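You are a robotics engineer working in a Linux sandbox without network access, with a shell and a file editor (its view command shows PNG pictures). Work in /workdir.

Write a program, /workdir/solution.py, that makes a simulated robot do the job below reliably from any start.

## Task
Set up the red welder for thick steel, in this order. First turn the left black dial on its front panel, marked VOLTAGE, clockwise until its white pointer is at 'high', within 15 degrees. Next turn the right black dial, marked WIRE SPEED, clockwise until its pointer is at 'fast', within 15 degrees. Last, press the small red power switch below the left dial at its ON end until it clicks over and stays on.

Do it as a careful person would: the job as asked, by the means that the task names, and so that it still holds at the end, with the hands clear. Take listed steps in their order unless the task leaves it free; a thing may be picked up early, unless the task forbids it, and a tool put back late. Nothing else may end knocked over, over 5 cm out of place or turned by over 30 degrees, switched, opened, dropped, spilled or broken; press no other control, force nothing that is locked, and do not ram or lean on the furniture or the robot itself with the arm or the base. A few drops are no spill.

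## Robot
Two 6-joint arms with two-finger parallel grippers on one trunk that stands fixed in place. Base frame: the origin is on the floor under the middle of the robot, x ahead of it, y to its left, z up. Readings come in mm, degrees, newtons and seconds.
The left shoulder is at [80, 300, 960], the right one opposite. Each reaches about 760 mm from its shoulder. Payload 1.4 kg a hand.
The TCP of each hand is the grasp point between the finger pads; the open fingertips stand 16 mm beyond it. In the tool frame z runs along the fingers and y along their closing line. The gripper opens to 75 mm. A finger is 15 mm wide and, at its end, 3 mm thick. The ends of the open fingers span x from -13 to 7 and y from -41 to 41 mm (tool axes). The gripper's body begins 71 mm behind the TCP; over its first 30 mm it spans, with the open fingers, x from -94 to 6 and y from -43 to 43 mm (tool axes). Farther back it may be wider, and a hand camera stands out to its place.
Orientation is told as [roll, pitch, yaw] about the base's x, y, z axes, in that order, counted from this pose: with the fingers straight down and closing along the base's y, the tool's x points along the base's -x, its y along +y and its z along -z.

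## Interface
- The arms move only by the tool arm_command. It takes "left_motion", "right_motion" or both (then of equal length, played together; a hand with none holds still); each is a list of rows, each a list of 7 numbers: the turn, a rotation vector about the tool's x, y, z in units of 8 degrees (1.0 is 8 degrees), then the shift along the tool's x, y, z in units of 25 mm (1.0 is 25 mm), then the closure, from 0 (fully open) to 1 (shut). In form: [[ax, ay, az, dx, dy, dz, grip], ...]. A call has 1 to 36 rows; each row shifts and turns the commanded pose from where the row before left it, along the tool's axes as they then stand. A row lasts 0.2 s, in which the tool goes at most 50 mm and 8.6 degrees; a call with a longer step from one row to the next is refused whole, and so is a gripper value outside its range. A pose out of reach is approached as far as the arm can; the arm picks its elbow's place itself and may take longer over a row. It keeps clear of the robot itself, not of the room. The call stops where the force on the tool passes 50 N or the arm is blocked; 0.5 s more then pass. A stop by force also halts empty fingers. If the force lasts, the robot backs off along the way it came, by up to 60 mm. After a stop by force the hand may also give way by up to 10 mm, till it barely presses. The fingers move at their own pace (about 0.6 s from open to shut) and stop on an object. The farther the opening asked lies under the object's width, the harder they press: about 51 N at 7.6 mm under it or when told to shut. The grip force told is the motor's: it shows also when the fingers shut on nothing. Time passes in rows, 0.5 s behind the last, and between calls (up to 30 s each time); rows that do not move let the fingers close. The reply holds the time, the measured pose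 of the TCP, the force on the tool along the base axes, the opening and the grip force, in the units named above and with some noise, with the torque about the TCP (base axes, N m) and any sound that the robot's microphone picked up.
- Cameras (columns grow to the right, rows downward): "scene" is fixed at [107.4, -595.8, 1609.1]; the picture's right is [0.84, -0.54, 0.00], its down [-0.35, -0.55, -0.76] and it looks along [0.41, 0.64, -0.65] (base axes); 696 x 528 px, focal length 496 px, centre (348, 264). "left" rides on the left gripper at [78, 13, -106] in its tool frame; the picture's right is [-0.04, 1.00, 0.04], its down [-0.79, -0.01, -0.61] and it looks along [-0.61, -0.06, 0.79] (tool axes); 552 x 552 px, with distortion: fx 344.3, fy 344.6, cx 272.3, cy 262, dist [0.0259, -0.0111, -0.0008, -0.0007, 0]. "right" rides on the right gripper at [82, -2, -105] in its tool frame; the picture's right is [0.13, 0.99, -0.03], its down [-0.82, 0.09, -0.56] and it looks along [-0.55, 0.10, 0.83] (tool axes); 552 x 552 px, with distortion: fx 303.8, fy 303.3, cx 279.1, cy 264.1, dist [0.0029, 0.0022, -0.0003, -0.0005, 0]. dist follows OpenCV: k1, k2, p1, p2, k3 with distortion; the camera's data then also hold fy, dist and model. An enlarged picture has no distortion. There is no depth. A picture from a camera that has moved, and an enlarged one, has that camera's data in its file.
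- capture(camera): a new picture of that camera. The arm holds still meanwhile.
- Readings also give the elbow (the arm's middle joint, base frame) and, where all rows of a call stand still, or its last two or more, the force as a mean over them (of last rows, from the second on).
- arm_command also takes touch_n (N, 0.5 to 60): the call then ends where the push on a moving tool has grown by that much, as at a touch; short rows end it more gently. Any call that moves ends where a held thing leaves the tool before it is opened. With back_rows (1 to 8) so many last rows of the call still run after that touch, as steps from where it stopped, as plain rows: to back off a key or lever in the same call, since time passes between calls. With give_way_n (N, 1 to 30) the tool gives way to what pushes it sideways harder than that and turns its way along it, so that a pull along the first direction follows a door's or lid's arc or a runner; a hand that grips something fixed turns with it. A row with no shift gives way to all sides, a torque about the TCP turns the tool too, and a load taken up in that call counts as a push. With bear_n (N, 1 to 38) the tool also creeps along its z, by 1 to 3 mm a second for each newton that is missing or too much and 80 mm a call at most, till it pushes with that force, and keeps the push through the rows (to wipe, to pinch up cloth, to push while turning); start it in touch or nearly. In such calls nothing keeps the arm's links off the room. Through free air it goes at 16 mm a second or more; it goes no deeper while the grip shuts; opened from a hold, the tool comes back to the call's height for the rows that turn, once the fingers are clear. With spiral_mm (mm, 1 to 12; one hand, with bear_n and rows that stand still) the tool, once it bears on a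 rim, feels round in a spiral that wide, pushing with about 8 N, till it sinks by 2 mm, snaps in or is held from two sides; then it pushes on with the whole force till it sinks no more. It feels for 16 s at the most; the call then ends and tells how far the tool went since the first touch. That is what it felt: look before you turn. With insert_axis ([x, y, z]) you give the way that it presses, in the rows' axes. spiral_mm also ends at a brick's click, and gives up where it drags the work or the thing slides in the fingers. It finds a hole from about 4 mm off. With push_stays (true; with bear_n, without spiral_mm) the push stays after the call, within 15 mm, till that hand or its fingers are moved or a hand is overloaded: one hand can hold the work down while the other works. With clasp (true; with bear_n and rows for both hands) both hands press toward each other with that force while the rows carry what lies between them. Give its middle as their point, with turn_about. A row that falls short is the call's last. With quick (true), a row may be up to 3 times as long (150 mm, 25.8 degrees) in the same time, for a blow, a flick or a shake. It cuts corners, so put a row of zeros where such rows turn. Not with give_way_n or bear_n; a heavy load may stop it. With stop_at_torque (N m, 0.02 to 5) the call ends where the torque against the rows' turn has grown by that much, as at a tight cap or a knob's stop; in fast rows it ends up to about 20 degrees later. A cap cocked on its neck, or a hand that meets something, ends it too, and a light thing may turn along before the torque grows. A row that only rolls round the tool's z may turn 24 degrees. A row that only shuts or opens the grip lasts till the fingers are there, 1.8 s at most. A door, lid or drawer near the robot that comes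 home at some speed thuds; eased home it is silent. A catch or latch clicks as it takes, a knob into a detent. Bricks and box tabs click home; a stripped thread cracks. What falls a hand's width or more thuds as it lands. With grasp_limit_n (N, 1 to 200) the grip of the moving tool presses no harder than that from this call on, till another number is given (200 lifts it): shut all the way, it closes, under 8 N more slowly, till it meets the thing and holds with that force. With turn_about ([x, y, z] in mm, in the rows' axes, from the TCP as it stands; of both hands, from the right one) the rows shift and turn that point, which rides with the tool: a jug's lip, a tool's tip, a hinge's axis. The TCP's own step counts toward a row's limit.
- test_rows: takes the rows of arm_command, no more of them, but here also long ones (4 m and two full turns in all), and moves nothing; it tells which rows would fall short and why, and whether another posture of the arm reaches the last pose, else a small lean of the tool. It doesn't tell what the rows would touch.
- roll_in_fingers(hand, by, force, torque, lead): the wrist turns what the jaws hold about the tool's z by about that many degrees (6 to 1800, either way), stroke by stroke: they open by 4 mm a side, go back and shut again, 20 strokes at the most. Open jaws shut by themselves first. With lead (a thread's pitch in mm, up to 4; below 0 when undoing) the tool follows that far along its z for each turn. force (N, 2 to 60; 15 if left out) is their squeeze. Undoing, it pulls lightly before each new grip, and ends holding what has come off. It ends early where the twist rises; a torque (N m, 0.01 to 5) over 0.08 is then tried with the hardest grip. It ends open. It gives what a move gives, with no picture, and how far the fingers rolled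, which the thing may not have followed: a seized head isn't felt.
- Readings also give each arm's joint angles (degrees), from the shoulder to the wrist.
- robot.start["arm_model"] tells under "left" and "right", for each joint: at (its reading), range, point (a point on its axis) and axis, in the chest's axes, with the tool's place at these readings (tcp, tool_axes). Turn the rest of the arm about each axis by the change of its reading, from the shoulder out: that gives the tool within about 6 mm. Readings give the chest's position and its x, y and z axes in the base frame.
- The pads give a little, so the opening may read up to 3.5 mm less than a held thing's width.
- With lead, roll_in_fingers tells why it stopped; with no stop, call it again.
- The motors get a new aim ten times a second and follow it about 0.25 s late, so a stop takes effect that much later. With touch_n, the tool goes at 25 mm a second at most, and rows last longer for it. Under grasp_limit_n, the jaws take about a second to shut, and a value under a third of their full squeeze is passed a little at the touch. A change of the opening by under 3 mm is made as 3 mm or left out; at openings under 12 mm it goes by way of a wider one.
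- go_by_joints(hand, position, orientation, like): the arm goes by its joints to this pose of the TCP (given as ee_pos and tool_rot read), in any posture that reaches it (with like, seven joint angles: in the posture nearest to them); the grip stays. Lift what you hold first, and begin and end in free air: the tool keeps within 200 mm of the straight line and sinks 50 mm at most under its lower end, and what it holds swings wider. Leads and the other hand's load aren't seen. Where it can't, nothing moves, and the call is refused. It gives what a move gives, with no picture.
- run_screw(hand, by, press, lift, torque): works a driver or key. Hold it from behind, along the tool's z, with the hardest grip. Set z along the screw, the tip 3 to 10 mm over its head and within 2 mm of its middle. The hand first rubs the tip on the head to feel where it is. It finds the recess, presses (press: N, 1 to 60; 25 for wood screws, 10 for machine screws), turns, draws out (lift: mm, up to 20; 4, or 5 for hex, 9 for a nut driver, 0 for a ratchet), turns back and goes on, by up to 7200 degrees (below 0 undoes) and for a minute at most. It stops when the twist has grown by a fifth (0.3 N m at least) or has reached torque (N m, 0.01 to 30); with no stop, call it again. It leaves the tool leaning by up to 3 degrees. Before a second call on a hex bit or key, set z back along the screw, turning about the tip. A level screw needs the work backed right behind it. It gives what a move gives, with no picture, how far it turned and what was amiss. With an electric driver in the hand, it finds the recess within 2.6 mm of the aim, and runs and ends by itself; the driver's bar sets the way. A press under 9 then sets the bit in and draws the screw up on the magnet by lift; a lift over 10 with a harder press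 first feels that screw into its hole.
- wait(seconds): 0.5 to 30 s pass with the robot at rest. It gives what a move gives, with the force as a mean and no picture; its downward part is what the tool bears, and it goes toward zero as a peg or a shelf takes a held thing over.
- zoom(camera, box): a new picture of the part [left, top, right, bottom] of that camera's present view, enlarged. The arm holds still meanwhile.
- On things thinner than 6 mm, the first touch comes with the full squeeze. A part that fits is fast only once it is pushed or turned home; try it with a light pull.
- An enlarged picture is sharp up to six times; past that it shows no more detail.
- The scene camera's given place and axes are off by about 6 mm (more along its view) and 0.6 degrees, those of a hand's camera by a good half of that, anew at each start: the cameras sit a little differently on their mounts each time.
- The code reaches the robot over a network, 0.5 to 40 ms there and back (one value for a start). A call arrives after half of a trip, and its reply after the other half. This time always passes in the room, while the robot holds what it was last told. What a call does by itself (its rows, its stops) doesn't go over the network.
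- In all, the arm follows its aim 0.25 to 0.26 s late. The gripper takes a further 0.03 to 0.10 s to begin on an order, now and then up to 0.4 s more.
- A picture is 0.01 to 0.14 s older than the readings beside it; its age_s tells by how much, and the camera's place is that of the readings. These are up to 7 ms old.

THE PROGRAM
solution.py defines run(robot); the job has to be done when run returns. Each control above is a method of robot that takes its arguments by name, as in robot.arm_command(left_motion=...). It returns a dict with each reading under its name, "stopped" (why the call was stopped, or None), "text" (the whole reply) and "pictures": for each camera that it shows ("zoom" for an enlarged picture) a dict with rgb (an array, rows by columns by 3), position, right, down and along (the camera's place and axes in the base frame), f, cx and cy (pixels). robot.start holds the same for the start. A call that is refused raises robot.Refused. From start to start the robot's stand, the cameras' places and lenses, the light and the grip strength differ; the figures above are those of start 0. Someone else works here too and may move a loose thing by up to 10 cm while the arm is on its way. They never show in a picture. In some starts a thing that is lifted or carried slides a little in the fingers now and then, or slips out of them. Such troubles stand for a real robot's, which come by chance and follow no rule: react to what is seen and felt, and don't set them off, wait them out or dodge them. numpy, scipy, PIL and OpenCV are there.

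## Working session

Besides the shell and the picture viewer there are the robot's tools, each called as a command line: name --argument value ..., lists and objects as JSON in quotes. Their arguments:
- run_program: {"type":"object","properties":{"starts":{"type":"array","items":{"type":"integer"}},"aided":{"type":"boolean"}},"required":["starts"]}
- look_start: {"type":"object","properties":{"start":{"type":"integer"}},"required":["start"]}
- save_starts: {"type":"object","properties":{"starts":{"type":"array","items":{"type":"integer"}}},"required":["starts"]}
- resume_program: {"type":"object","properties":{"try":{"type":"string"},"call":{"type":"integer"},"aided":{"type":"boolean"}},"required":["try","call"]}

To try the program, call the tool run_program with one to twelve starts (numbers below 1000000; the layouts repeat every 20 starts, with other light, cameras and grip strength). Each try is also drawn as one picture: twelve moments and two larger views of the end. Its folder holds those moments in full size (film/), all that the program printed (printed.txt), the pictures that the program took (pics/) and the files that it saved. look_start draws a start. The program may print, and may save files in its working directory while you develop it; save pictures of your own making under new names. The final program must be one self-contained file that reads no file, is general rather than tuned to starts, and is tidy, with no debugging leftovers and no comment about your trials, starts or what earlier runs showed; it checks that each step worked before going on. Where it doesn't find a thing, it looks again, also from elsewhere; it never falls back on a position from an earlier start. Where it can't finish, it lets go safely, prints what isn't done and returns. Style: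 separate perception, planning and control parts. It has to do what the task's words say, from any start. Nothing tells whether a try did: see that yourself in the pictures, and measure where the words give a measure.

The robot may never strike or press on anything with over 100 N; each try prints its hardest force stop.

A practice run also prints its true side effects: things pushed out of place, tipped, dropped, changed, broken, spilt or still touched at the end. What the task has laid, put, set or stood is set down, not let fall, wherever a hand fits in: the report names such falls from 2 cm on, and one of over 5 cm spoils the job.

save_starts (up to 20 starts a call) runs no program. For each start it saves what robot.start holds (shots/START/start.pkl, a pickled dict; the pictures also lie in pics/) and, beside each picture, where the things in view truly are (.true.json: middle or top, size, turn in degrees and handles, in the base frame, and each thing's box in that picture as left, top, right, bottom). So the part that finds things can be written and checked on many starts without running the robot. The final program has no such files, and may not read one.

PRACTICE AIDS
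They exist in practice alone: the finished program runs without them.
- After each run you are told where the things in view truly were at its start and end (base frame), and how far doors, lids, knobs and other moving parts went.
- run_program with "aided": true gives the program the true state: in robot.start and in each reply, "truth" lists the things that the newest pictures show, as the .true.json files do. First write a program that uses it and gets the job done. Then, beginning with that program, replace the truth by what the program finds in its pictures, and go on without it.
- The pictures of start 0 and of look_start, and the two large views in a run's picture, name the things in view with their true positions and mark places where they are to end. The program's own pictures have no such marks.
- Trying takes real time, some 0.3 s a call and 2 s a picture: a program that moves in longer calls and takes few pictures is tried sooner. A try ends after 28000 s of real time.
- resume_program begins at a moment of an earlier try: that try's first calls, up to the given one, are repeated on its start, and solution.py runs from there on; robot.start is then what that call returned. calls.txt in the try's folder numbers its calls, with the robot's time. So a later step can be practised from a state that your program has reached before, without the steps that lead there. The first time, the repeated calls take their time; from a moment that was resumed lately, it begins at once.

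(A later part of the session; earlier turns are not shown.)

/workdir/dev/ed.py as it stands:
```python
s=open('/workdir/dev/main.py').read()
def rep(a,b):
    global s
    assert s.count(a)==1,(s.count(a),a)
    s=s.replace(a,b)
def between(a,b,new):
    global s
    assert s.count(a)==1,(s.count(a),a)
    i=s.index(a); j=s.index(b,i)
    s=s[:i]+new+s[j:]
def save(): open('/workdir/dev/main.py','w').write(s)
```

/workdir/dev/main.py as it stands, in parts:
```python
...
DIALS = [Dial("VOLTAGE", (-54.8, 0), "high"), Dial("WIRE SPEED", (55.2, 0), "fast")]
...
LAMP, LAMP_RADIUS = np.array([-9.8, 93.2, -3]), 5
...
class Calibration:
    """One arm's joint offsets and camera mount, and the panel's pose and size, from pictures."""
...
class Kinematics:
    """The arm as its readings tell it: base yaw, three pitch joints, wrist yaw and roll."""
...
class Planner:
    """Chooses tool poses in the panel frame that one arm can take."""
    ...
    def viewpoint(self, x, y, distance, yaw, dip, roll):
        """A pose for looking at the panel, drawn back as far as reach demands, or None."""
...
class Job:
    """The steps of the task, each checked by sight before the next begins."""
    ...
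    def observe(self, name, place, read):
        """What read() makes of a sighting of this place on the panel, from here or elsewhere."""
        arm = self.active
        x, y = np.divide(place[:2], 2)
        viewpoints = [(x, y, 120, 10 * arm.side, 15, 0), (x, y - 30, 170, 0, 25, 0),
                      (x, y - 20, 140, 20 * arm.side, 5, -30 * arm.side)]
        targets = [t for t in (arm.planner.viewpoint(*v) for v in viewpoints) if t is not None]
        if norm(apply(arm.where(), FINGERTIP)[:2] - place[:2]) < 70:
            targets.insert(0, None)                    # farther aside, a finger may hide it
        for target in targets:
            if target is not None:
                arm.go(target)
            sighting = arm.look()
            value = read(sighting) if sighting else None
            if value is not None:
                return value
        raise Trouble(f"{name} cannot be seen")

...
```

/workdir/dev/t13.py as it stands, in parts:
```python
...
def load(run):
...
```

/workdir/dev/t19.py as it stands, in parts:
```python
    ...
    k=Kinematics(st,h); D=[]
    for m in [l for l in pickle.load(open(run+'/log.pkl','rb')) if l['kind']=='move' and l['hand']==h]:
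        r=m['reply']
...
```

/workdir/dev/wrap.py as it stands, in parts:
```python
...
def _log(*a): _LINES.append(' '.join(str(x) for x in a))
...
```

```bash
cd /workdir && python3 dev/summ.py 011; for s in 20 31 26; do echo == $s; grep -E "LOOK|READ|observe" runs/011_start$s/log.txt | cut -c1-200; done
```

```text
011_start20 grips  | approaches 0 | looks 10 failed 10 | Fmax 9@20 travel | ptr err [] | pushes 0 [] [] []
011_start26 grips  | approaches 0 | looks 18 failed 9 | Fmax 14@42 travel | ptr err -0.5..1.6 | pushes 0 [] [] []
011_start29 grips  | approaches 0 | looks 10 failed 10 | Fmax 9@3 creep | ptr err [] | pushes 0 [] [] []
011_start31 grips l39 | approaches 1 | looks 30 failed 10 | Fmax 18@68 slide | ptr err -0.7..1.5 | pushes 0 [] [] []
== 20
10  LOOK l None s 1.000 dq [0. 0. 0. 0. 0. 0.] mnt [0. 0. 0.] corr [0. 0. 0.] ptr None lamp None {'volt': -30.0, 'wire': 40.0, 'weld': -12.0} cpu 0.0
12  LOOK l None s 1.000 dq [0. 0. 0. 0. 0. 0.] mnt [0. 0. 0.] corr [0. 0. 0.] ptr None lamp None {'volt': -30.0, 'wire': 40.0, 'weld': -12.0} cpu 0.0
14  LOOK l None s 1.000 dq [0. 0. 0. 0. 0. 0.] mnt [0. 0. 0.] corr [0. 0. 0.] ptr None lamp None {'volt': -30.0, 'wire': 40.0, 'weld': -12.0} cpu 0.0
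16  LOOK l None s 1.000 dq [0. 0. 0. 0. 0. 0.] mnt [0. 0. 0.] corr [0. 0. 0.] ptr None lamp None {'volt': -30.0, 'wire': 40.0, 'weld': -12.0} cpu 0.0
18  LOOK l None s 1.000 dq [0. 0. 0. 0. 0. 0.] mnt [0. 0. 0.] corr [0. 0. 0.] ptr None lamp None {'volt': -30.0, 'wire': 40.0, 'weld': -12.0} cpu 0.0
21  LOOK r None s 1.000 dq [0. 0. 0. 0. 0. 0.] mnt [0. 0. 0.] corr [0. 0. 0.] ptr None lamp None {'volt': -30.0, 'wire': 40.0, 'weld': -12.0} cpu 0.0
23  LOOK r None s 1.000 dq [0. 0. 0. 0. 0. 0.] mnt [0. 0. 0.] corr [0. 0. 0.] ptr None lamp None {'volt': -30.0, 'wire': 40.0, 'weld': -12.0} cpu 0.0
25  LOOK r None s 1.000 dq [0. 0. 0. 0. 0. 0.] mnt [0. 0. 0.] corr [0. 0. 0.] ptr None lamp None {'volt': -30.0, 'wire': 40.0, 'weld': -12.0} cpu 0.0
27  LOOK r None s 1.000 dq [0. 0. 0. 0. 0. 0.] mnt [0. 0. 0.] corr [0. 0. 0.] ptr None lamp None {'volt': -30.0, 'wire': 40.0, 'weld': -12.0} cpu 0.0
29  LOOK r None s 1.000 dq [0. 0. 0. 0. 0. 0.] mnt [0. 0. 0.] corr [0. 0. 0.] ptr None lamp None {'volt': -30.0, 'wire': 40.0, 'weld': -12.0} cpu 1.7
== 31
10  LOOK l None s 1.000 dq [0. 0. 0. 0. 0. 0.] mnt [0. 0. 0.] corr [0. 0. 0.] ptr None lamp None {'volt': -30.0, 'wire': 40.0, 'weld': -12.0} cpu 0.0
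12  LOOK l None s 1.000 dq [0. 0. 0. 0. 0. 0.] mnt [0. 0. 0.] corr [0. 0. 0.] ptr None lamp None {'volt': -30.0, 'wire': 40.0, 'weld': -12.0} cpu 0.0
14  LOOK l None s 1.000 dq [0. 0. 0. 0. 0. 0.] mnt [0. 0. 0.] corr [0. 0. 0.] ptr None lamp None {'volt': -30.0, 'wire': 40.0, 'weld': -12.0} cpu 0.0
16  LOOK l None s 1.000 dq [0. 0. 0. 0. 0. 0.] mnt [0. 0. 0.] corr [0. 0. 0.] ptr None lamp None {'volt': -30.0, 'wire': 40.0, 'weld': -12.0} cpu 0.0
18  LOOK l None s 1.000 dq [0. 0. 0. 0. 0. 0.] mnt [0. 0. 0.] corr [0. 0. 0.] ptr None lamp None {'volt': -30.0, 'wire': 40.0, 'weld': -12.0} cpu 0.0
21  LOOK r None s 1.000 dq [0. 0. 0. 0. 0. 0.] mnt [0. 0. 0.] corr [0. 0. 0.] ptr None lamp None {'volt': -30.0, 'wire': 40.0, 'weld': -12.0} cpu 0.0
23  LOOK r None s 1.000 dq [0. 0. 0. 0. 0. 0.] mnt [0. 0. 0.] corr [0. 0. 0.] ptr None lamp None {'volt': -30.0, 'wire': 40.0, 'weld': -12.0} cpu 0.0
25  LOOK r None s 1.000 dq [0. 0. 0. 0. 0. 0.] mnt [0. 0. 0.] corr [0. 0. 0.] ptr None lamp None {'volt': -30.0, 'wire': 40.0, 'weld': -12.0} cpu 0.0
27  LOOK r None s 1.000 dq [0. 0. 0. 0. 0. 0.] mnt [0. 0. 0.] corr [0. 0. 0.] ptr None lamp None {'volt': -30.0, 'wire': 40.0, 'weld': -12.0} cpu 0.0
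29  LOOK r 13 s 1.000 dq [-0.  -0.  -0.  -0.2  0.6 -2.3] mnt [0. 0. 0.] corr [0. 0. 0.] ptr [-29.7, 41.3] lamp None {'volt': -30.0, 'wire': 40.0, 'weld': -12.0} cpu 1.6
31  LOOK r 19 s 1.020 dq [-0.   0.1  0.  -0.2  0.7 -2.8] mnt [-0.  -0.1  0.1] corr [0. 0. 0.] ptr [-29.8, 41.1] lamp False {'volt': -30.0, 'wire': 40.0, 'weld': -12.0} cpu 0.2
33  LOOK r 19 s 1.016 dq [ 0.   0.1  0.  -0.1  1.2 -2.7] mnt [-1.7  0.  -0.2] corr [0. 0. 0.] ptr [-30.0, 41.3] lamp False {'volt': -30.0, 'wire': 40.0, 'weld': -12.0} cpu 0.2
35  LOOK r 12 s 1.028 dq [ 0.  -0.1  0.1  0.4  1.8 -2.3] mnt [-5.5  1.3  4.4] corr [0. 0. 0.] ptr [-29.9, 41.3] lamp False {'volt': -30.0, 'wire': 40.0, 'weld': -12.0} cpu 0.2
37  LOOK r 20 s 1.027 dq [-0.  -0.   0.   0.2  1.8 -2.4] mnt [-4.7 -0.1  4.2] corr [0. 0. 0.] ptr [-30.4, 41.4] lamp False {'volt': -30.0, 'wire': 40.0, 'weld': -12.0} cpu 0.3
39  LOOK r 14 s 1.016 dq [ 0.  -0.   0.3 -0.   1.6 -2.5] mnt [-6.  -0.5  6.3] corr [0. 0. 0.] ptr [-30.4, 41.2] lamp None {'volt': -30.0, 'wire': 40.0, 'weld': -12.0} cpu 0.4
41  LOOK r 11 s 1.020 dq [-0.  -0.1  0.2  0.1  1.8 -2.5] mnt [-5.9 -0.6  5.8] corr [0. 0. 0.] ptr [-29.8, 41.5] lamp False {'volt': -30.0, 'wire': 40.0, 'weld': -12.0} cpu 0.2
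42 85.5 observe/go/travel r tip [ -26.5   -0.9 -123.9] lag [ 1.5  3.1 -4.8] 0.2 F [-9.3, -6.3, -6.2] Mx 0.0 op 74.8 0.0 el 47.4 
43  LOOK r 15 s 1.020 dq [-0.  -0.1  0.2  0.1  1.8 -2.5] mnt [-5.9 -0.6  5.8] corr [1.2 0.4 0.8] ptr [-30.6, 41.0] lamp False {'volt': -30.0, 'wire': 40.0, 'weld': -12.0} cpu 0.1
   READ the pointer of VOLTAGE 1 -30.554204070395144
44 87.6 observe/go/travel r tip [ -27.6  -19.8 -269.1] lag [-1.1 -0.7  3.2] 0.4 F [-0.1, -2.7, -2.6] Mx 0.0 op 74.8 0.1 el 49.6 
45  LOOK r 20 s 1.020 dq [-0.  -0.1  0.2  0.1  1.8 -2.5] mnt [-5.9 -0.6  5.8] corr [0. 0. 0.] ptr [-30.1, 41.1] lamp False {'volt': -30.0, 'wire': 40.0, 'weld': -12.0} cpu 0.1
   READ the pointer of VOLTAGE 2 -30.12987587768714
46 89.9 observe/go/travel r tip [ -31.3  -24.6 -126.7] lag [ 4.1  1.  -6.2] 0.5 F [2.8, 1.9, 2.7] Mx -0.1 op 74.8 0.1 el 68.7 
47  LOOK r 13 s 1.020 dq [-0.  -0.1  0.2  0.1  1.8 -2.5] mnt [-5.9 -0.6  5.8] corr [-0.8  0.5 -0.6] ptr [-30.4, 41.2] lamp False {'volt': -30.0, 'wire': 40.0, 'weld': -12.0} cpu 0.1
   READ the pointer of VOLTAGE 3 -30.37497712924784
51  LOOK l 19 s 1.000 dq [-0.  -0.1 -0.1 -0.7 -1.9  2.7] mnt [0. 0. 0.] corr [0. 0. 0.] ptr [-29.6, 39.7] lamp False {'volt': -30.0, 'wire': 40.0, 'weld': -12.0} cpu 1.8
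53  LOOK l 19 s 1.011 dq [ 0.   0.2  0.  -1.1 -1.8  3. ] mnt [ 0.1  0.  -0.5] corr [0. 0. 0.] ptr [-30.7, 40.4] lamp False {'volt': -30.0, 'wire': 40.0, 'weld': -12.0} cpu 0.2
55  LOOK l 20 s 1.012 dq [ 0.   0.2  0.  -1.  -2.1  2.8] mnt [ 0.3 -0.4 -0.5] corr [0. 0. 0.] ptr [-29.8, 40.8] lamp False {'volt': -30.0, 'wire': 40.0, 'weld': -12.0} cpu 0.2
57  LOOK l 14 s 1.020 dq [-0.   0.2  0.1 -0.7 -1.5  3. ] mnt [-1.  -1.6 -0.3] corr [0. 0. 0.] ptr [-30.4, 40.2] lamp None {'volt': -30.0, 'wire': 40.0, 'weld': -12.0} cpu 0.3
59  LOOK l 20 s 1.019 dq [ 0.   0.3  0.1 -0.9 -1.4  3. ] mnt [ 0.7 -0.8 -1.1] corr [0. 0. 0.] ptr [-30.2, 40.9] lamp False {'volt': -30.0, 'wire': 40.0, 'weld': -12.0} cpu 0.3
61  LOOK l 11 s 1.013 dq [ 0.   0.3  0.2 -1.1 -1.6  3. ] mnt [-0.7 -0.9  1.9] corr [0. 0. 0.] ptr [-30.1, 41.3] lamp None {'volt': -30.0, 'wire': 40.0, 'weld': -12.0} cpu 0.4
63  LOOK l 13 s 1.013 dq [ 0.   0.3  0.2 -1.2 -1.8  3. ] mnt [-0.6 -0.6  2.4] corr [0. 0. 0.] ptr [-30.3, 41.1] lamp None {'volt': -30.0, 'wire': 40.0, 'weld': -12.0} cpu 0.3
66  LOOK l None s 1.013 dq [ 0.   0.3  0.2 -1.2 -1.8  3. ] mnt [-0.6 -0.6  2.4] corr [0. 0. 0.] ptr None lamp None {'volt': -30.0, 'wire': 40.0, 'weld': -12.0} cpu 1.7
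76  LOOK l 10 s 1.013 dq [ 0.   0.3  0.2 -1.2 -1.8  3. ] mnt [-0.6 -0.6  2.4] corr [-0.6  1.3  0.7] ptr [30.3, None] lamp False {'volt': 29.5, 'wire': 40.0, 'weld': -12.0} cpu 0.1
   READ the pointer of VOLTAGE 1 30.271637355576757
77 137.8 observe/go/travel l tip [ -23.6   11.4 -140.5] lag [-2.4  0.9  7.1] -0.6 F [7.7, -5.6, 4.7] Mx 0.09 op 75.0 0.0 el 45.9 
78  LOOK l 17 s 1.013 dq [ 0.   0.3  0.2 -1.2 -1.8  3. ] mnt [-0.6 -0.6  2.4] corr [0. 0. 0.] ptr [30.5, 41.2] lamp False {'volt': 29.5, 'wire': 40.0, 'weld': -12.0} cpu 0.1
   READ the pointer of VOLTAGE 2 30.52941597923507
79 139.8 observe/go/travel l tip [ -17.9   -9.1 -120.9] lag [-2.4  3.8  9. ] -0.5 F [0.0, 0.2, -1.2] Mx 0.03 op 75.0 0.0 el 62.9 
80  LOOK l 14 s 1.013 dq [ 0.   0.3  0.2 -1.2 -1.8  3. ] mnt [-0.6 -0.6  2.4] corr [ 1.5  0.6 -1.8] ptr [30.4, 41.2] lamp False {'volt': 29.5, 'wire': 40.0, 'weld': -12.0} cpu 0.1
   READ the pointer of VOLTAGE 3 30.434262689157947
== 26
10  LOOK l None s 1.000 dq [0. 0. 0. 0. 0. 0.] mnt [0. 0. 0.] corr [0. 0. 0.] ptr None lamp None {'volt': -30.0, 'wire': 40.0, 'weld': -12.0} cpu 0.0
12  LOOK l None s 1.000 dq [0. 0. 0. 0. 0. 0.] mnt [0. 0. 0.] corr [0. 0. 0.] ptr None lamp None {'volt': -30.0, 'wire': 40.0, 'weld': -12.0} cpu 0.0
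14  LOOK l None s 1.000 dq [0. 0. 0. 0. 0. 0.] mnt [0. 0. 0.] corr [0. 0. 0.] ptr None lamp None {'volt': -30.0, 'wire': 40.0, 'weld': -12.0} cpu 0.0
16  LOOK l None s 1.000 dq [0. 0. 0. 0. 0. 0.] mnt [0. 0. 0.] corr [0. 0. 0.] ptr None lamp None {'volt': -30.0, 'wire': 40.0, 'weld': -12.0} cpu 0.0
18  LOOK l None s 1.000 dq [0. 0. 0. 0. 0. 0.] mnt [0. 0. 0.] corr [0. 0. 0.] ptr None lamp None {'volt': -30.0, 'wire': 40.0, 'weld': -12.0} cpu 0.0
21  LOOK r None s 1.000 dq [0. 0. 0. 0. 0. 0.] mnt [0. 0. 0.] corr [0. 0. 0.] ptr None lamp None {'volt': -30.0, 'wire': 40.0, 'weld': -12.0} cpu 0.0
23  LOOK r None s 1.000 dq [0. 0. 0. 0. 0. 0.] mnt [0. 0. 0.] corr [0. 0. 0.] ptr None lamp None {'volt': -30.0, 'wire': 40.0, 'weld': -12.0} cpu 0.0
25  LOOK r None s 1.000 dq [0. 0. 0. 0. 0. 0.] mnt [0. 0. 0.] corr [0. 0. 0.] ptr None lamp None {'volt': -30.0, 'wire': 40.0, 'weld': -12.0} cpu 0.0
27  LOOK r None s 1.000 dq [0. 0. 0. 0. 0. 0.] mnt [0. 0. 0.] corr [0. 0. 0.] ptr None lamp None {'volt': -30.0, 'wire': 40.0, 'weld': -12.0} cpu 0.0
29  LOOK r 19 s 1.000 dq [ 0.   0.2  0.2  2.1  0.6 -1.4] mnt [0. 0. 0.] corr [0. 0. 0.] ptr [-30.5, 41.6] lamp False {'volt': -30.0, 'wire': 40.0, 'weld': -12.0} cpu 1.9
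31  LOOK r 20 s 1.061 dq [ 0.   0.3  0.2  2.2  3.  -1.4] mnt [ 0.  -0.1  0.1] corr [0. 0. 0.] ptr [-29.6, 41.2] lamp False {'volt': -30.0, 'wire': 40.0, 'weld': -12.0} cpu 0.2
33  LOOK r 21 s 1.046 dq [ 0.  -0.1  0.1  2.9  3.8 -1. ] mnt [-0.4 -0.2  0.3] corr [0. 0. 0.] ptr [-29.8, 40.8] lamp False {'volt': -30.0, 'wire': 40.0, 'weld': -12.0} cpu 0.2
35  LOOK r 10 s 1.054 dq [-0.  -0.2  0.   3.4  4.3 -0.7] mnt [-3.9  1.1  3.4] corr [0. 0. 0.] ptr [-29.8, 41.0] lamp False {'volt': -30.0, 'wire': 40.0, 'weld': -12.0} cpu 0.2
37  LOOK r 21 s 1.057 dq [-0.  -0.1 -0.1  3.4  4.3 -0.7] mnt [-3.4  0.3  2.4] corr [0. 0. 0.] ptr [-29.9, 41.2] lamp False {'volt': -30.0, 'wire': 40.0, 'weld': -12.0} cpu 0.2
39  LOOK r 15 s 1.047 dq [-0.  -0.2  0.2  3.2  4.  -0.8] mnt [-4.6  0.2  5.3] corr [0. 0. 0.] ptr [-30.2, 41.0] lamp None {'volt': -30.0, 'wire': 40.0, 'weld': -12.0} cpu 0.3
41  LOOK r 12 s 1.051 dq [ 0.  -0.2  0.2  3.3  4.1 -0.8] mnt [-4.4  0.1  4.8] corr [0. 0. 0.] ptr [-29.5, 41.5] lamp False {'volt': -30.0, 'wire': 40.0, 'weld': -12.0} cpu 0.3
42 81.4 observe/go/travel r tip [ -26.1    0.7 -139.2] lag [ 1.5  2.7 -3.2] 0.1 F [-6.8, -8.6, -7.9] Mx 0.07 op 74.9 0.1 el 46.2 
43  LOOK r 18 s 1.051 dq [ 0.  -0.2  0.2  3.3  4.1 -0.8] mnt [-4.4  0.1  4.8] corr [1.6 0.5 0.9] ptr [-30.3, 40.9] lamp False {'volt': -30.0, 'wire': 40.0, 'weld': -12.0} cpu 0.1
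   READ the pointer of VOLTAGE 1 -30.264104537079334
44 83.5 observe/go/travel r tip [ -34.7  -10.7 -116.9] lag [-2.3 -4.   7.3] 0.5 F [7.6, 7.5, 6.5] Mx -0.13 op 74.9 0.0 el 65.9 
45  LOOK r 12 s 1.051 dq [ 0.  -0.2  0.2  3.3  4.1 -0.8] mnt [-4.4  0.1  4.8] corr [ 0.2  1.4 -0.8] ptr [-29.7, 41.0] lamp False {'volt': -30.0, 'wire': 40.0, 'weld': -12.0} cpu 0.1
   READ the pointer of VOLTAGE 2 -29.652610424489524
```

```bash
cd /workdir && cat > dev/t20.py <<'E'
import sys,glob,pickle,numpy as np
sys.path.insert(0,'dev')
from main import *
c=[lambda x,y,s:(x,y,120,10*s,15,0),lambda x,y,s:(x,y-30,170,0,25,0),lambda x,y,s:(x,y-20,140,20*s,5,-30*s),lambda x,y,s:(x,y-20,180,15*s,18,30*s)]
for d in sorted(glob.glob('runs/0(08|10)_*'.replace('(08|10)','08'))+glob.glob('runs/010_*')):
    L=pickle.load(open(d+'/log.pkl','rb')); n=int(d.split('start')[1])
    st=pickle.load(open(f'shots/{n}/start.pkl','rb'))
    for h,s in(('left',1),('right',-1)):
        K=[l for l in L if l['kind']=='look' and l['hand']==h]
        if not K: continue
        k=Kinematics(st,h); cal=Calibration(k,K[-1]['mount']); cal.offsets=K[-1]['offsets']; cal.panel=K[-1]['base']; cal.scale=K[-1]['scale']
        P=Planner(k,cal)
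        out=[]
        for place in (DIALS[0].centre,DIALS[1].centre,LAMP):
            r=[P.viewpoint(*f(place[0]/2,place[1]/2,s)) for f in c]
            out.append([None if t is None else int(-t[2,3]) for t in r])
        print(n,h,out)
E
python3 dev/t20.py
```

```text
12 left [[120, 210, 140, 180], [120, 250, 140, 180], [120, 170, 140, 180]]
15 left [[120, 270, 140, 180], [140, None, 140, 200], [120, 190, 140, 180]]
19 left [[120, 170, 140, 180], [120, 170, 140, 180], [120, 170, 140, 180]]
22 left [[120, 170, 140, 180], [120, 250, 140, 180], [120, 170, 140, 180]]
22 right [[120, 170, 140, 180], [120, 170, 140, 180], [120, 170, 140, 180]]
25 left [[240, None, 160, 280], [None, None, 200, None], [200, None, 140, 240]]
25 right [[200, None, 140, 240], [160, 290, 140, 200], [140, 250, 140, 180]]
3 left [[120, 170, 140, 180], [120, 170, 140, 180], [120, 170, 140, 180]]
3 right [[120, 170, 140, 180], [120, 170, 140, 180], [120, 170, 140, 180]]
33 left [[120, 170, 140, 180], [120, 210, 140, 180], [120, 170, 140, 180]]
33 right [[120, 170, 140, 180], [120, 170, 140, 180], [120, 170, 140, 180]]
6 left [[120, 230, 140, 180], [120, None, 140, 180], [120, 170, 140, 180]]
1 left [[120, 190, 140, 180], [120, 250, 140, 180], [120, 170, 140, 180]]
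10 left [[120, 210, 140, 180], [160, 290, 140, 200], [120, 210, 140, 180]]
10 right [[120, 170, 140, 180], [120, 170, 140, 180], [120, 170, 140, 180]]
14 left [[120, 170, 140, 180], [120, 170, 140, 180], [120, 170, 140, 180]]
16 left [[120, 170, 140, 180], [120, 170, 140, 180], [120, 170, 140, 180]]
17 left [[120, 210, 140, 180], [120, None, 140, 180], [120, 170, 140, 180]]
17 right [[120, 230, 140, 180], [120, 170, 140, 180], [120, 170, 140, 180]]
35 left [[120, 270, 140, 180], [140, None, 140, 200], [120, 190, 140, 180]]
4 left [[120, 170, 140, 180], [120, 170, 140, 180], [120, 170, 140, 180]]
4 right [[120, 170, 140, 180], [120, 170, 140, 180], [120, 170, 140, 180]]
7 left [[120, 170, 140, 180], [120, 230, 140, 180], [120, 170, 140, 180]]
7 right [[120, 170, 140, 180], [120, 170, 140, 180], [120, 170, 140, 180]]
```

```bash
cd /workdir && cat > dev/edit5.py <<'E'
from ed import *
rep('''        arm = self.active
        x, y = np.divide(place[:2], 2)
        viewpoints = [(x, y, 120, 10 * arm.side, 15, 0), (x, y - 30, 170, 0, 25, 0),
                      (x, y - 20, 140, 20 * arm.side, 5, -30 * arm.side)]
''','''        arm, side = self.active, self.active.side
        x, y = np.divide(place[:2], 2)
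        viewpoints = [(x, y, 120, 10 * side, 15, 0), (x, y - 20, 180, 15 * side, 18, 30 * side),
                      (x, y - 20, 140, 20 * side, 5, -30 * side)]
''')
save()
E
python3 dev/edit5.py
cat > dev/fault.py <<'E'

# ---- fault injection
_cnt = {'lamp': 0}
_oobs = Job.observe
def _obs(s, name, place, read):
    seen = []
    def rd(sighting):
        v = read(sighting); _log('   READ', name, v)
        if v is not None: seen.append(v)
        return None
    if 'lamp' in name:
        _cnt['lamp'] += 1
        if _cnt['lamp'] > 1: return False
    try: _oobs(s, name, place, rd)
    except Trouble: pass
    return False if 'lamp' in name else seen[-1]
Job.observe = _obs
E
cat dev/main.py dev/wrap.py dev/fault.py > solution.py
```

```text
(no output)
```

run_program --starts '[20,31,29,26]' --aided true

```text
start 20: the program ran to its end; ended at 268 s after 209 calls; force stops 0; side effects: none; picture: runs/012_start20/film.png
truly, at the start (base frame, mm): voltage dial middle [698.0, 70.0, 1094.0], turned to -30.0 degrees (shut -90.0, open 90.0); wire speed dial middle [711.0, -36.0, 1094.0], turned to 40.0 degrees (shut -120.0, open 120.0); welder power switch middle [704.0, 75.0, 1002.0], turned to -12.0 degrees (shut -12.0, open 12.0); vice screw bar middle [400.0, -234.0, 901.0], turned to 0.0 degrees (shut 0.0, open 200.0); vice jaw middle [472.0, -225.0, 925.0], slid to 0.0 (shut 0.0, open 78.0); magnetic earth clamp middle [578.0, 280.0, 889.0], turned -83.0 degrees; earth lead middle [427.0, 153.0, 669.0]; short steel tube middle [646.0, 458.0, 915.0], turned -131.0 degrees; short steel tube middle [726.0, 513.0, 915.0], turned -94.0 degrees; white spirit bottle middle [678.0, -171.0, 975.0], turned -20.0 degrees; steel practice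 plate middle [654.0, 602.0, 859.0], turned -81.0 degrees; sanding block middle [799.0, 381.0, 871.0], turned 26.0 degrees; lid middle [678.0, -171.0, 1085.0], turned -20.0 degrees
truly, at the end (base frame, mm): voltage dial middle [698.0, 70.0, 1094.0], turned to 89.9 degrees (shut -90.0, open 90.0); wire speed dial middle [711.0, -36.0, 1094.0], turned to 114.8 degrees (shut -120.0, open 120.0); welder power switch middle [704.0, 75.0, 1003.0], turned to 12.0 degrees (shut -12.0, open 12.0); vice jaw middle [472.0, -225.0, 925.0], slid to 0.0 (shut 0.0, open 78.0); lid middle [678.0, -171.0, 1085.0], turned -20.0 degrees
truly, parts that move: voltage dial turns from -90 (shut) to 90 (open) degrees: -30 at the start, -30 to 89.9 on the way, 89.9 at the end; wire speed dial turns from -120 (shut) to 120 (open) degrees: 40 at the start, 40 to 114.8 on the way, 114.8 at the end; welder power switch turns from -12 (shut) to 12 (open) degrees: -12 at the start, -12 to 12 on the way, 12 at the end; vice screw bar turns from 0 (shut) to 200 (open) degrees: 0 at the start, 0 to 0 on the way, 0 at the end; vice jaw slides from 0 (shut) to 78 (open) mm: 0 at the start, 0 to 0 on the way, 0 at the end; wire spool door turns from 0 (shut) to 90 (open) degrees: 0 at the start, 0 to 0 on the way, 0 at the end; gas valve turns from 0 (shut) to 180 (open) degrees: 0 at the start, 0 to 0 on the way, 0 at the end; flow gauge needle turns from -120 (shut) to 120 (open) degrees: -120 at the start, -120 to -120 on the way, -120 at the end
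Done: VOLTAGE to 'high'
Done: WIRE SPEED to 'fast'
Not done: power switch on (the POWER lamp stays dark)

start 31: the program ran to its end; ended at 295 s after 228 calls; force stops 0; side effects: none; picture: runs/012_start31/film.png
truly, at the start (base frame, mm): voltage dial middle [736.0, 26.0, 1157.0], turned to -30.0 degrees (shut -90.0, open 90.0); wire speed dial middle [737.0, -87.0, 1157.0], turned to 40.0 degrees (shut -120.0, open 120.0); welder power switch middle [743.0, 31.0, 1058.0], turned to -12.0 degrees (shut -12.0, open 12.0); vice screw bar middle [387.0, -260.0, 952.0], turned to -0.0 degrees (shut 0.0, open 200.0); vice jaw middle [464.0, -259.0, 977.0], slid to -0.0 (shut 0.0, open 82.0); magnetic earth clamp middle [634.0, 261.0, 939.0], turned -90.0 degrees; earth lead middle [461.0, 145.0, 706.0]; rusty coil spring middle [686.0, -270.0, 1065.0], turned -81.0 degrees; short steel tube middle [771.0, 380.0, 967.0], turned -99.0 degrees; wood varnish tin middle [820.0, 196.0, 965.0], turned -71.0 degrees
truly, at the end (base frame, mm): voltage dial middle [736.0, 26.0, 1157.0], turned to 90.0 degrees (shut -90.0, open 90.0); wire speed dial middle [737.0, -87.0, 1157.0], turned to 116.0 degrees (shut -120.0, open 120.0); welder power switch middle [743.0, 31.0, 1060.0], turned to 11.9 degrees (shut -12.0, open 12.0); vice screw bar middle [387.0, -260.0, 952.0], turned to -0.0 degrees (shut 0.0, open 200.0); vice jaw middle [464.0, -259.0, 977.0], slid to -0.0 (shut 0.0, open 82.0); rusty coil spring middle [686.0, -270.0, 1065.0], turned -81.0 degrees; magnetic earth clamp middle [634.0, 261.0, 939.0], turned -90.0 degrees
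truly, parts that move: voltage dial turns from -90 (shut) to 90 (open) degrees: -30 at the start, -30 to 90 on the way, 90 at the end; wire speed dial turns from -120 (shut) to 120 (open) degrees: 40 at the start, 40 to 116 on the way, 116 at the end; welder power switch turns from -12 (shut) to 12 (open) degrees: -12 at the start, -12 to 12 on the way, 11.9 at the end; vice screw bar turns from 0 (shut) to 200 (open) degrees: -0 at the start, -0 to -0 on the way, -0 at the end; vice jaw slides from 0 (shut) to 82 (open) mm: -0 at the start, -0 to -0 on the way, -0 at the end; wire spool door turns from 0 (shut) to 90 (open) degrees: 0 at the start, 0 to 0 on the way, 0 at the end; gas valve turns from 0 (shut) to 180 (open) degrees: 0 at the start, 0 to 0 on the way, 0 at the end; flow gauge needle turns from -120 (shut) to 120 (open) degrees: -120 at the start, -120 to -120 on the way, -120 at the end
Done: VOLTAGE to 'high'
Done: WIRE SPEED to 'fast'
Not done: power switch on (the POWER lamp stays dark)

start 29: the program ran to its end; ended at 260 s after 207 calls; force stops 0; side effects: none; picture: runs/012_start29/film.png
truly, at the start (base frame, mm): voltage dial middle [665.0, -69.0, 1084.0], turned to -30.0 degrees (shut -90.0, open 90.0); wire speed dial middle [654.0, -174.0, 1084.0], turned to 40.0 degrees (shut -120.0, open 120.0); welder power switch middle [672.0, -64.0, 992.0], turned to -12.0 degrees (shut -12.0, open 12.0); vice jaw middle [380.0, -305.0, 915.0], slid to 0.0 (shut 0.0, open 77.0); vice screw bar middle [309.0, -297.0, 892.0], turned to 0.0 degrees (shut 0.0, open 200.0); water bottle middle [582.0, -361.0, 977.0], turned 102.0 degrees; magnetic earth clamp middle [596.0, 162.0, 880.0], turned -96.0 degrees; water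 bottle cap middle [582.0, -361.0, 1102.0], turned 102.0 degrees; short steel tube middle [704.0, 273.0, 906.0], turned -86.0 degrees; earth lead middle [420.0, 73.0, 660.0]; rusty coil spring middle [758.0, -350.0, 998.0], turned -59.0 degrees; short steel tube middle [767.0, 364.0, 906.0], turned -85.0 degrees; steel practice plate middle [741.0, 458.0, 850.0], turned -94.0 degrees
truly, at the end (base frame, mm): voltage dial middle [665.0, -69.0, 1084.0], turned to 89.4 degrees (shut -90.0, open 90.0); wire speed dial middle [654.0, -174.0, 1084.0], turned to 115.4 degrees (shut -120.0, open 120.0); welder power switch middle [672.0, -64.0, 993.0], turned to 12.0 degrees (shut -12.0, open 12.0); water bottle cap middle [582.0, -361.0, 1102.0], turned 102.0 degrees; vice jaw middle [380.0, -305.0, 915.0], slid to 0.0 (shut 0.0, open 77.0); vice screw bar middle [309.0, -297.0, 892.0], turned to 0.0 degrees (shut 0.0, open 200.0); water bottle middle [582.0, -361.0, 977.0], turned 102.0 degrees
truly, parts that move: voltage dial turns from -90 (shut) to 90 (open) degrees: -30 at the start, -30.2 to 89.4 on the way, 89.4 at the end; wire speed dial turns from -120 (shut) to 120 (open) degrees: 40 at the start, 40 to 115.4 on the way, 115.4 at the end; welder power switch turns from -12 (shut) to 12 (open) degrees: -12 at the start, -12 to 12 on the way, 12 at the end; vice jaw slides from 0 (shut) to 77 (open) mm: 0 at the start, 0 to 0 on the way, 0 at the end; vice screw bar turns from 0 (shut) to 200 (open) degrees: 0 at the start, 0 to 0 on the way, 0 at the end; gas valve turns from 0 (shut) to 180 (open) degrees: 0 at the start, 0 to 0 on the way, 0 at the end; wire spool door turns from 0 (shut) to 90 (open) degrees: 0 at the start, 0 to 0 on the way, 0 at the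 end
Done: VOLTAGE to 'high'
Done: WIRE SPEED to 'fast'
Not done: power switch on (the POWER lamp stays dark)

start 26: the program ran to its end; ended at 223 s after 193 calls; force stops 0; side effects: none; picture: runs/012_start26/film.png
truly, at the start (base frame, mm): voltage dial middle [655.0, 104.0, 1199.0], turned to -30.0 degrees (shut -90.0, open 90.0); wire speed dial middle [660.0, -13.0, 1199.0], turned to 40.0 degrees (shut -120.0, open 120.0); welder power switch middle [662.0, 109.0, 1097.0], turned to -12.0 degrees (shut -12.0, open 12.0); vice screw bar middle [304.0, -204.0, 987.0], turned to -0.0 degrees (shut 0.0, open 200.0); vice jaw middle [383.0, -200.0, 1013.0], slid to -0.0 (shut 0.0, open 85.0); magnetic earth clamp middle [542.0, 344.0, 974.0], turned -88.0 degrees; earth lead middle [366.0, 218.0, 732.0]
truly, at the end (base frame, mm): voltage dial middle [655.0, 104.0, 1199.0], turned to 89.2 degrees (shut -90.0, open 90.0); wire speed dial middle [660.0, -13.0, 1199.0], turned to 114.6 degrees (shut -120.0, open 120.0); welder power switch middle [662.0, 109.0, 1099.0], turned to 12.0 degrees (shut -12.0, open 12.0); vice jaw middle [383.0, -200.0, 1013.0], slid to -0.0 (shut 0.0, open 85.0); vice screw bar middle [304.0, -204.0, 987.0], turned to -0.0 degrees (shut 0.0, open 200.0)
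truly, parts that move: voltage dial turns from -90 (shut) to 90 (open) degrees: -30 at the start, -30.3 to 89.2 on the way, 89.2 at the end; wire speed dial turns from -120 (shut) to 120 (open) degrees: 40 at the start, 40 to 114.6 on the way, 114.6 at the end; welder power switch turns from -12 (shut) to 12 (open) degrees: -12 at the start, -12 to 12 on the way, 12 at the end; vice screw bar turns from 0 (shut) to 200 (open) degrees: -0 at the start, -0 to -0 on the way, -0 at the end; vice jaw slides from 0 (shut) to 85 (open) mm: -0 at the start, -0 to -0 on the way, -0 at the end; wire spool door turns from 0 (shut) to 90 (open) degrees: 0 at the start, 0 to 0 on the way, 0 at the end; gas valve turns from 0 (shut) to 180 (open) degrees: 0 at the start, 0 to 0 on the way, 0 at the end
Done: VOLTAGE to 'high'
Done: WIRE SPEED to 'fast'
Not done: power switch on (the POWER lamp stays dark)
```

```bash
cd /workdir && python3 dev/summ.py 012; grep -h READ runs/012_*/log.txt | awk '{print $NF}' | cut -c1-6 | tr '\n' ' '; echo; grep -E "push_till|withdraw" runs/012_start20/log.txt | cut -c1-190 | head -45
```

```text
012_start20 grips l37 r37 | approaches 7 | looks 40 failed 0 | Fmax 36@133 nudge | ptr err -1.6..5.4 | pushes 68 [-60.1  83.2 -15.4] ['-30.4', '-25.3', '-30.0'] True
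012_start26 grips l39 l40 | approaches 7 | looks 33 failed 0 | Fmax 23@117 nudge | ptr err -93.2..1.8 | pushes 70 [-59.5  87.1  -9. ] ['-16.7', '-17.2', '-19.8'] True
012_start29 grips l36 r37 | approaches 7 | looks 40 failed 1 | Fmax 25@130 nudge | ptr err -0.6..2.0 | pushes 69 [-60.2  85.2  -9.4] ['-16.6', '-20.4', '-20.5'] True
012_start31 grips l39 l38 r39 | approaches 8 | looks 45 failed 3 | Fmax 41@224 nudge | ptr err -0.7..3.6 | pushes 68 [-59.2  86.9  -9. ] ['-33.7', '-32.4', '-38.7'] True
-30.39 None -30.24 -30.23 91.677 90.641 90.930 91.051 41.433 41.217 41.186 115.34 115.24 115.29 115.33 True True True True -30.37 -30.34 -30.22 -30.36 90.688 90.960 90.322 90.238 41.251 41.113 41.308 115.64 115.24 114.79 115.15 True True True True -30.34 -30.27 -30.48 -29.91 90.966 90.508 90.793 90.408 41.104 41.050 41.277 116.28 116.18 115.86 116.32 True True True True -30.17 -30.40 -30.42 -30.45 31.154 31.213 31.392 31.061 91.881 91.379 91.051 91.058 41.246 40.883 40.798 116.54 116.53 116.53 True True True True 
41 88.7 set_dial/turn_dial/withdraw l tip [-54.1   9.2 -56.5] lag [-4.2 -1.2  7.4] -0.2 F [7.0, -3.5, -0.5] Mx 0.0 op 75.1 0.0 el 80.6 
82 147.8 set_dial/turn_dial/withdraw r tip [ 54.3  10.3 -56.8] lag [-4.3  0.4  7.7] 0.2 F [7.3, 2.9, 0.7] Mx -0.04 op 74.8 0.0 el 86.1 
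99 171.3 switch_on/push_till_click/nudge l tip [-59.1  85.3 -17.3] lag [ 0.5  0.1 -6.7] 0.5 F [-10.8, 4.5, -1.8] Mx -0.05 op 0.0 32.9 el 60.6 
100 172.1 switch_on/push_till_click/nudge l tip [-59.1  84.7 -17.3] lag [ 2.1  0.3 -7.4] 0.2 F [-9.8, 5.0, -0.7] Mx -0.18 op 0.0 32.6 el 59.7 
101 172.8 switch_on/push_till_click/nudge l tip [-59.3  83.5 -16.4] lag [ 2.7  0.2 -8.5] 0.1 F [-9.1, 3.7, -0.7] Mx -0.11 op 0.0 32.6 el 59.4 
102 173.5 switch_on/push_till_click/nudge l tip [-58.5  82.  -12.5] lag [ 0.3  0.8 -9.8] 0.3 F [0.4, -1.0, 0.2] Mx -0.15 op 0.0 32.8 el 58.1 {'heard': 'click'}
103 175.4 switch_on/withdraw l tip [-60.1  90.3 -56.8] lag [-3.8 -2.2  7.9] -0.8 F [6.0, -2.9, 0.2] Mx 0.08 op 0.0 32.4 el 75.2 
118 189.6 switch_on/push_till_click/nudge l tip [-59.1  86.4 -18. ] lag [ 0.8 -0.1 -6.1] 0.2 F [-7.0, 3.5, 0.6] Mx -0.05 op 0.0 32.7 el 61.1 
119 190.3 switch_on/push_till_click/nudge l tip [-59.   85.8 -16.1] lag [ 0.4  0.  -6.6] 0.3 F [-6.9, 2.5, -1.4] Mx -0.03 op 0.0 32.7 el 60.4 
120 191.0 switch_on/push_till_click/nudge l tip [-59.5  85.9 -13.8] lag [-0.2 -0.5 -6.5] 0.4 F [-12.2, 6.2, -2.0] Mx -0.06 op 0.0 33.2 el 59.7 
121 191.7 switch_on/push_till_click/nudge l tip [-58.9  85.3 -12.9] lag [ 0.2  0.2 -7. ] 0.4 F [-7.1, 3.5, -1.0] Mx -0.06 op 0.0 32.7 el 59.2 
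122 192.4 switch_on/push_till_click/nudge l tip [-59.1  85.  -12.5] lag [ 1.4  0.1 -7.4] 0.2 F [-9.5, 2.8, -1.9] Mx -0.09 op 0.0 31.9 el 58.6 
123 193.1 switch_on/push_till_click/nudge l tip [-59.1  85.  -12.9] lag [ 3.4  0.3 -7.6] -0.1 F [-12.0, 4.6, -0.7] Mx -0.1 op 0.0 33.1 el 57.9 
124 193.9 switch_on/push_till_click/nudge l tip [-59.1  84.9 -13. ] lag [ 5.   0.5 -7.8] -0.3 F [-13.7, 5.4, -0.9] Mx -0.17 op 0.0 32.4 el 57.5 
125 194.6 switch_on/push_till_click/nudge l tip [-59.1  84.5 -13.3] lag [ 6.9  0.7 -8.4] -0.8 F [-16.5, 5.7, -0.2] Mx -0.13 op 0.0 32.8 el 56.3 
126 195.3 switch_on/push_till_click/nudge l tip [-59.2  84.3 -13.7] lag [ 8.8  0.9 -8.8] -1.2 F [-18.2, 6.9, 0.3] Mx -0.23 op 0.0 32.8 el 55.3 
127 196.0 switch_on/push_till_click/nudge l tip [-59.2  84.4 -13.6] lag [10.3  1.1 -8.8] -1.4 F [-17.6, 5.7, 1.1] Mx -0.14 op 0.0 32.2 el 55.0 
128 196.7 switch_on/push_till_click/nudge l tip [-59.2  84.  -14.1] lag [12.2  1.4 -9.4] -1.8 F [-22.0, 6.1, 0.3] Mx -0.23 op 0.0 32.6 el 53.9 
129 197.4 switch_on/push_till_click/nudge l tip [-59.3  83.8 -14.3] lag [13.9  1.5 -9.8] -2.2 F [-23.4, 6.5, 0.5] Mx -0.2 op 0.0 32.6 el 52.9 
130 198.1 switch_on/push_till_click/nudge l tip [-59.4  83.6 -14.3] lag [ 15.4   1.6 -10. ] -2.3 F [-22.7, 6.0, 0.2] Mx -0.21 op 0.0 32.8 el 52.6 
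131 198.8 switch_on/push_till_click/nudge l tip [-59.5  83.3 -14.6] lag [ 17.3   1.8 -10.5] -2.7 F [-25.4, 7.1, 1.7] Mx -0.26 op 0.0 32.8 el 51.3 
132 199.7 switch_on/push_till_click/nudge l tip [-59.7  82.7 -15.3] lag [ 19.5   1.9 -11.3] -3.2 F [-17.3, 1.2, 3.8] Mx -0.25 op 0.0 32.0 el 50.1 
133 200.5 switch_on/push_till_click/nudge l tip [-59.9  83.  -15.2] lag [ 21.    1.9 -11.2] -3.5 F [-34.5, 9.7, 1.0] Mx -0.31 op 0.0 32.4 el 49.6 
134 202.8 switch_on/withdraw l tip [-60.6  87.7 -54.1] lag [-6.6 -1.5  4.6] -0.2 F [11.6, -6.7, 0.6] Mx 0.01 op 0.0 32.2 el 67.5 
142 209.5 switch_on/push_till_click/nudge l tip [-58.4  86.3 -17. ] lag [-1.2 -0.  -7.5] 0.2 F [-4.9, 1.9, -0.7] Mx 0.01 op 0.0 32.6 el 60.8 
143 210.2 switch_on/push_till_click/nudge l tip [-57.5  86.4 -15.8] lag [-1.   0.8 -7.4] 0.2 F [-9.0, 4.5, -0.9] Mx 0.01 op 0.0 32.2 el 60.0 
144 210.9 switch_on/push_till_click/nudge l tip [-58.4  86.4 -14.1] lag [-1.  -0.  -7.4] 0.3 F [-7.6, 3.2, -1.5] Mx -0.05 op 0.0 32.6 el 59.5 
145 211.6 switch_on/push_till_click/nudge l tip [-57.9  86.3 -12.6] lag [-1.   0.5 -7.5] 0.2 F [-13.6, 4.9, -2.1] Mx -0.07 op 0.0 32.7 el 58.8 
146 212.3 switch_on/push_till_click/nudge l tip [-57.9  86.1 -12.9] lag [ 0.9  0.6 -7.9] -0.1 F [-15.5, 5.5, -1.7] Mx -0.09 op 0.0 32.2 el 58.0 
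147 213.0 switch_on/push_till_click/nudge l tip [-57.6  85.6 -13.4] lag [ 2.9  1.1 -8.5] -0.3 F [-13.9, 4.5, -0.4] Mx -0.09 op 0.0 32.2 el 57.4 
148 213.8 switch_on/push_till_click/nudge l tip [-57.6  85.8 -13.6] lag [ 4.6  1.3 -8.5] -0.6 F [-20.7, 7.7, -0.6] Mx -0.22 op 0.0 32.8 el 56.6 
149 214.5 switch_on/push_till_click/nudge l tip [-57.7  85.2 -13.5] lag [ 6.   1.4 -9.1] -0.7 F [-7.3, 0.4, 2.2] Mx -0.17 op 0.0 32.1 el 56.3 
150 215.2 switch_on/push_till_click/nudge l tip [-57.8  85.4 -13.5] lag [ 7.5  1.5 -9. ] -0.9 F [-18.7, 5.6, 0.3] Mx -0.21 op 0.0 32.3 el 56.1 
151 215.9 switch_on/push_till_click/nudge l tip [-57.9  85.1 -13.8] lag [ 9.4  1.7 -9.5] -1.3 F [-21.2, 6.8, 0.5] Mx -0.24 op 0.0 32.4 el 54.9 
152 216.6 switch_on/push_till_click/nudge l tip [-58.   84.9 -14.1] lag [11.2  1.8 -9.9] -1.6 F [-21.9, 6.4, 1.0] Mx -0.2 op 0.0 32.7 el 54.4 
153 217.3 switch_on/push_till_click/nudge l tip [-58.   84.6 -14.3] lag [ 12.9   2.1 -10.3] -1.8 F [-22.7, 5.9, 1.0] Mx -0.26 op 0.0 32.6 el 53.7 
154 218.0 switch_on/push_till_click/nudge l tip [-57.9  84.5 -14.6] lag [ 14.8   2.4 -10.6] -2.2 F [-23.6, 6.0, 1.4] Mx -0.3 op 0.0 32.6 el 52.4 
155 218.7 switch_on/push_till_click/nudge l tip [-58.1  84.3 -14.8] lag [ 16.5   2.5 -10.9] -2.6 F [-25.4, 7.1, 1.7] Mx -0.28 op 0.0 32.6 el 51.8 
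156 219.4 switch_on/push_till_click/nudge l tip [-58.2  84.2 -14.9] lag [ 18.1   2.7 -11.1] -2.7 F [-26.5, 6.8, 2.5] Mx -0.26 op 0.0 33.2 el 51.2 
157 220.2 switch_on/push_till_click/nudge l tip [-58.6  84.  -15.3] lag [ 20.    2.6 -11.5] -3.2 F [-28.4, 6.7, 1.8] Mx -0.31 op 0.0 32.8 el 49.9 
158 222.6 switch_on/withdraw l tip [-59.8  91.  -55.4] lag [-5.3 -1.8  6.7] -0.5 F [-2.3, 2.5, -1.7] Mx -0.05 op 0.0 32.2 el 68.1 
166 229.0 switch_on/push_till_click/nudge l tip [-59.9  83.6 -18. ] lag [-1.8  0.2 -7.4] 0.3 F [-10.2, 5.0, -1.7] Mx -0.04 op 0.0 32.6 el 61.0 
167 229.8 switch_on/push_till_click/nudge l tip [-59.6  83.  -15.9] lag [-2.5  0.5 -8. ] 0.4 F [-7.6, 3.1, -0.9] Mx -0.03 op 0.0 32.2 el 60.0 
168 230.5 switch_on/push_till_click/nudge l tip [-59.   83.4 -14.9] lag [-2.   1.1 -7.6] 0.3 F [-11.0, 4.8, -1.8] Mx -0.03 op 0.0 31.8 el 59.4 
169 231.2 switch_on/push_till_click/nudge l tip [-59.3  83.1 -12.5] lag [-2.7  0.8 -7.8] 0.4 F [-7.7, 3.4, -0.7] Mx -0.01 op 0.0 32.7 el 58.5 
```

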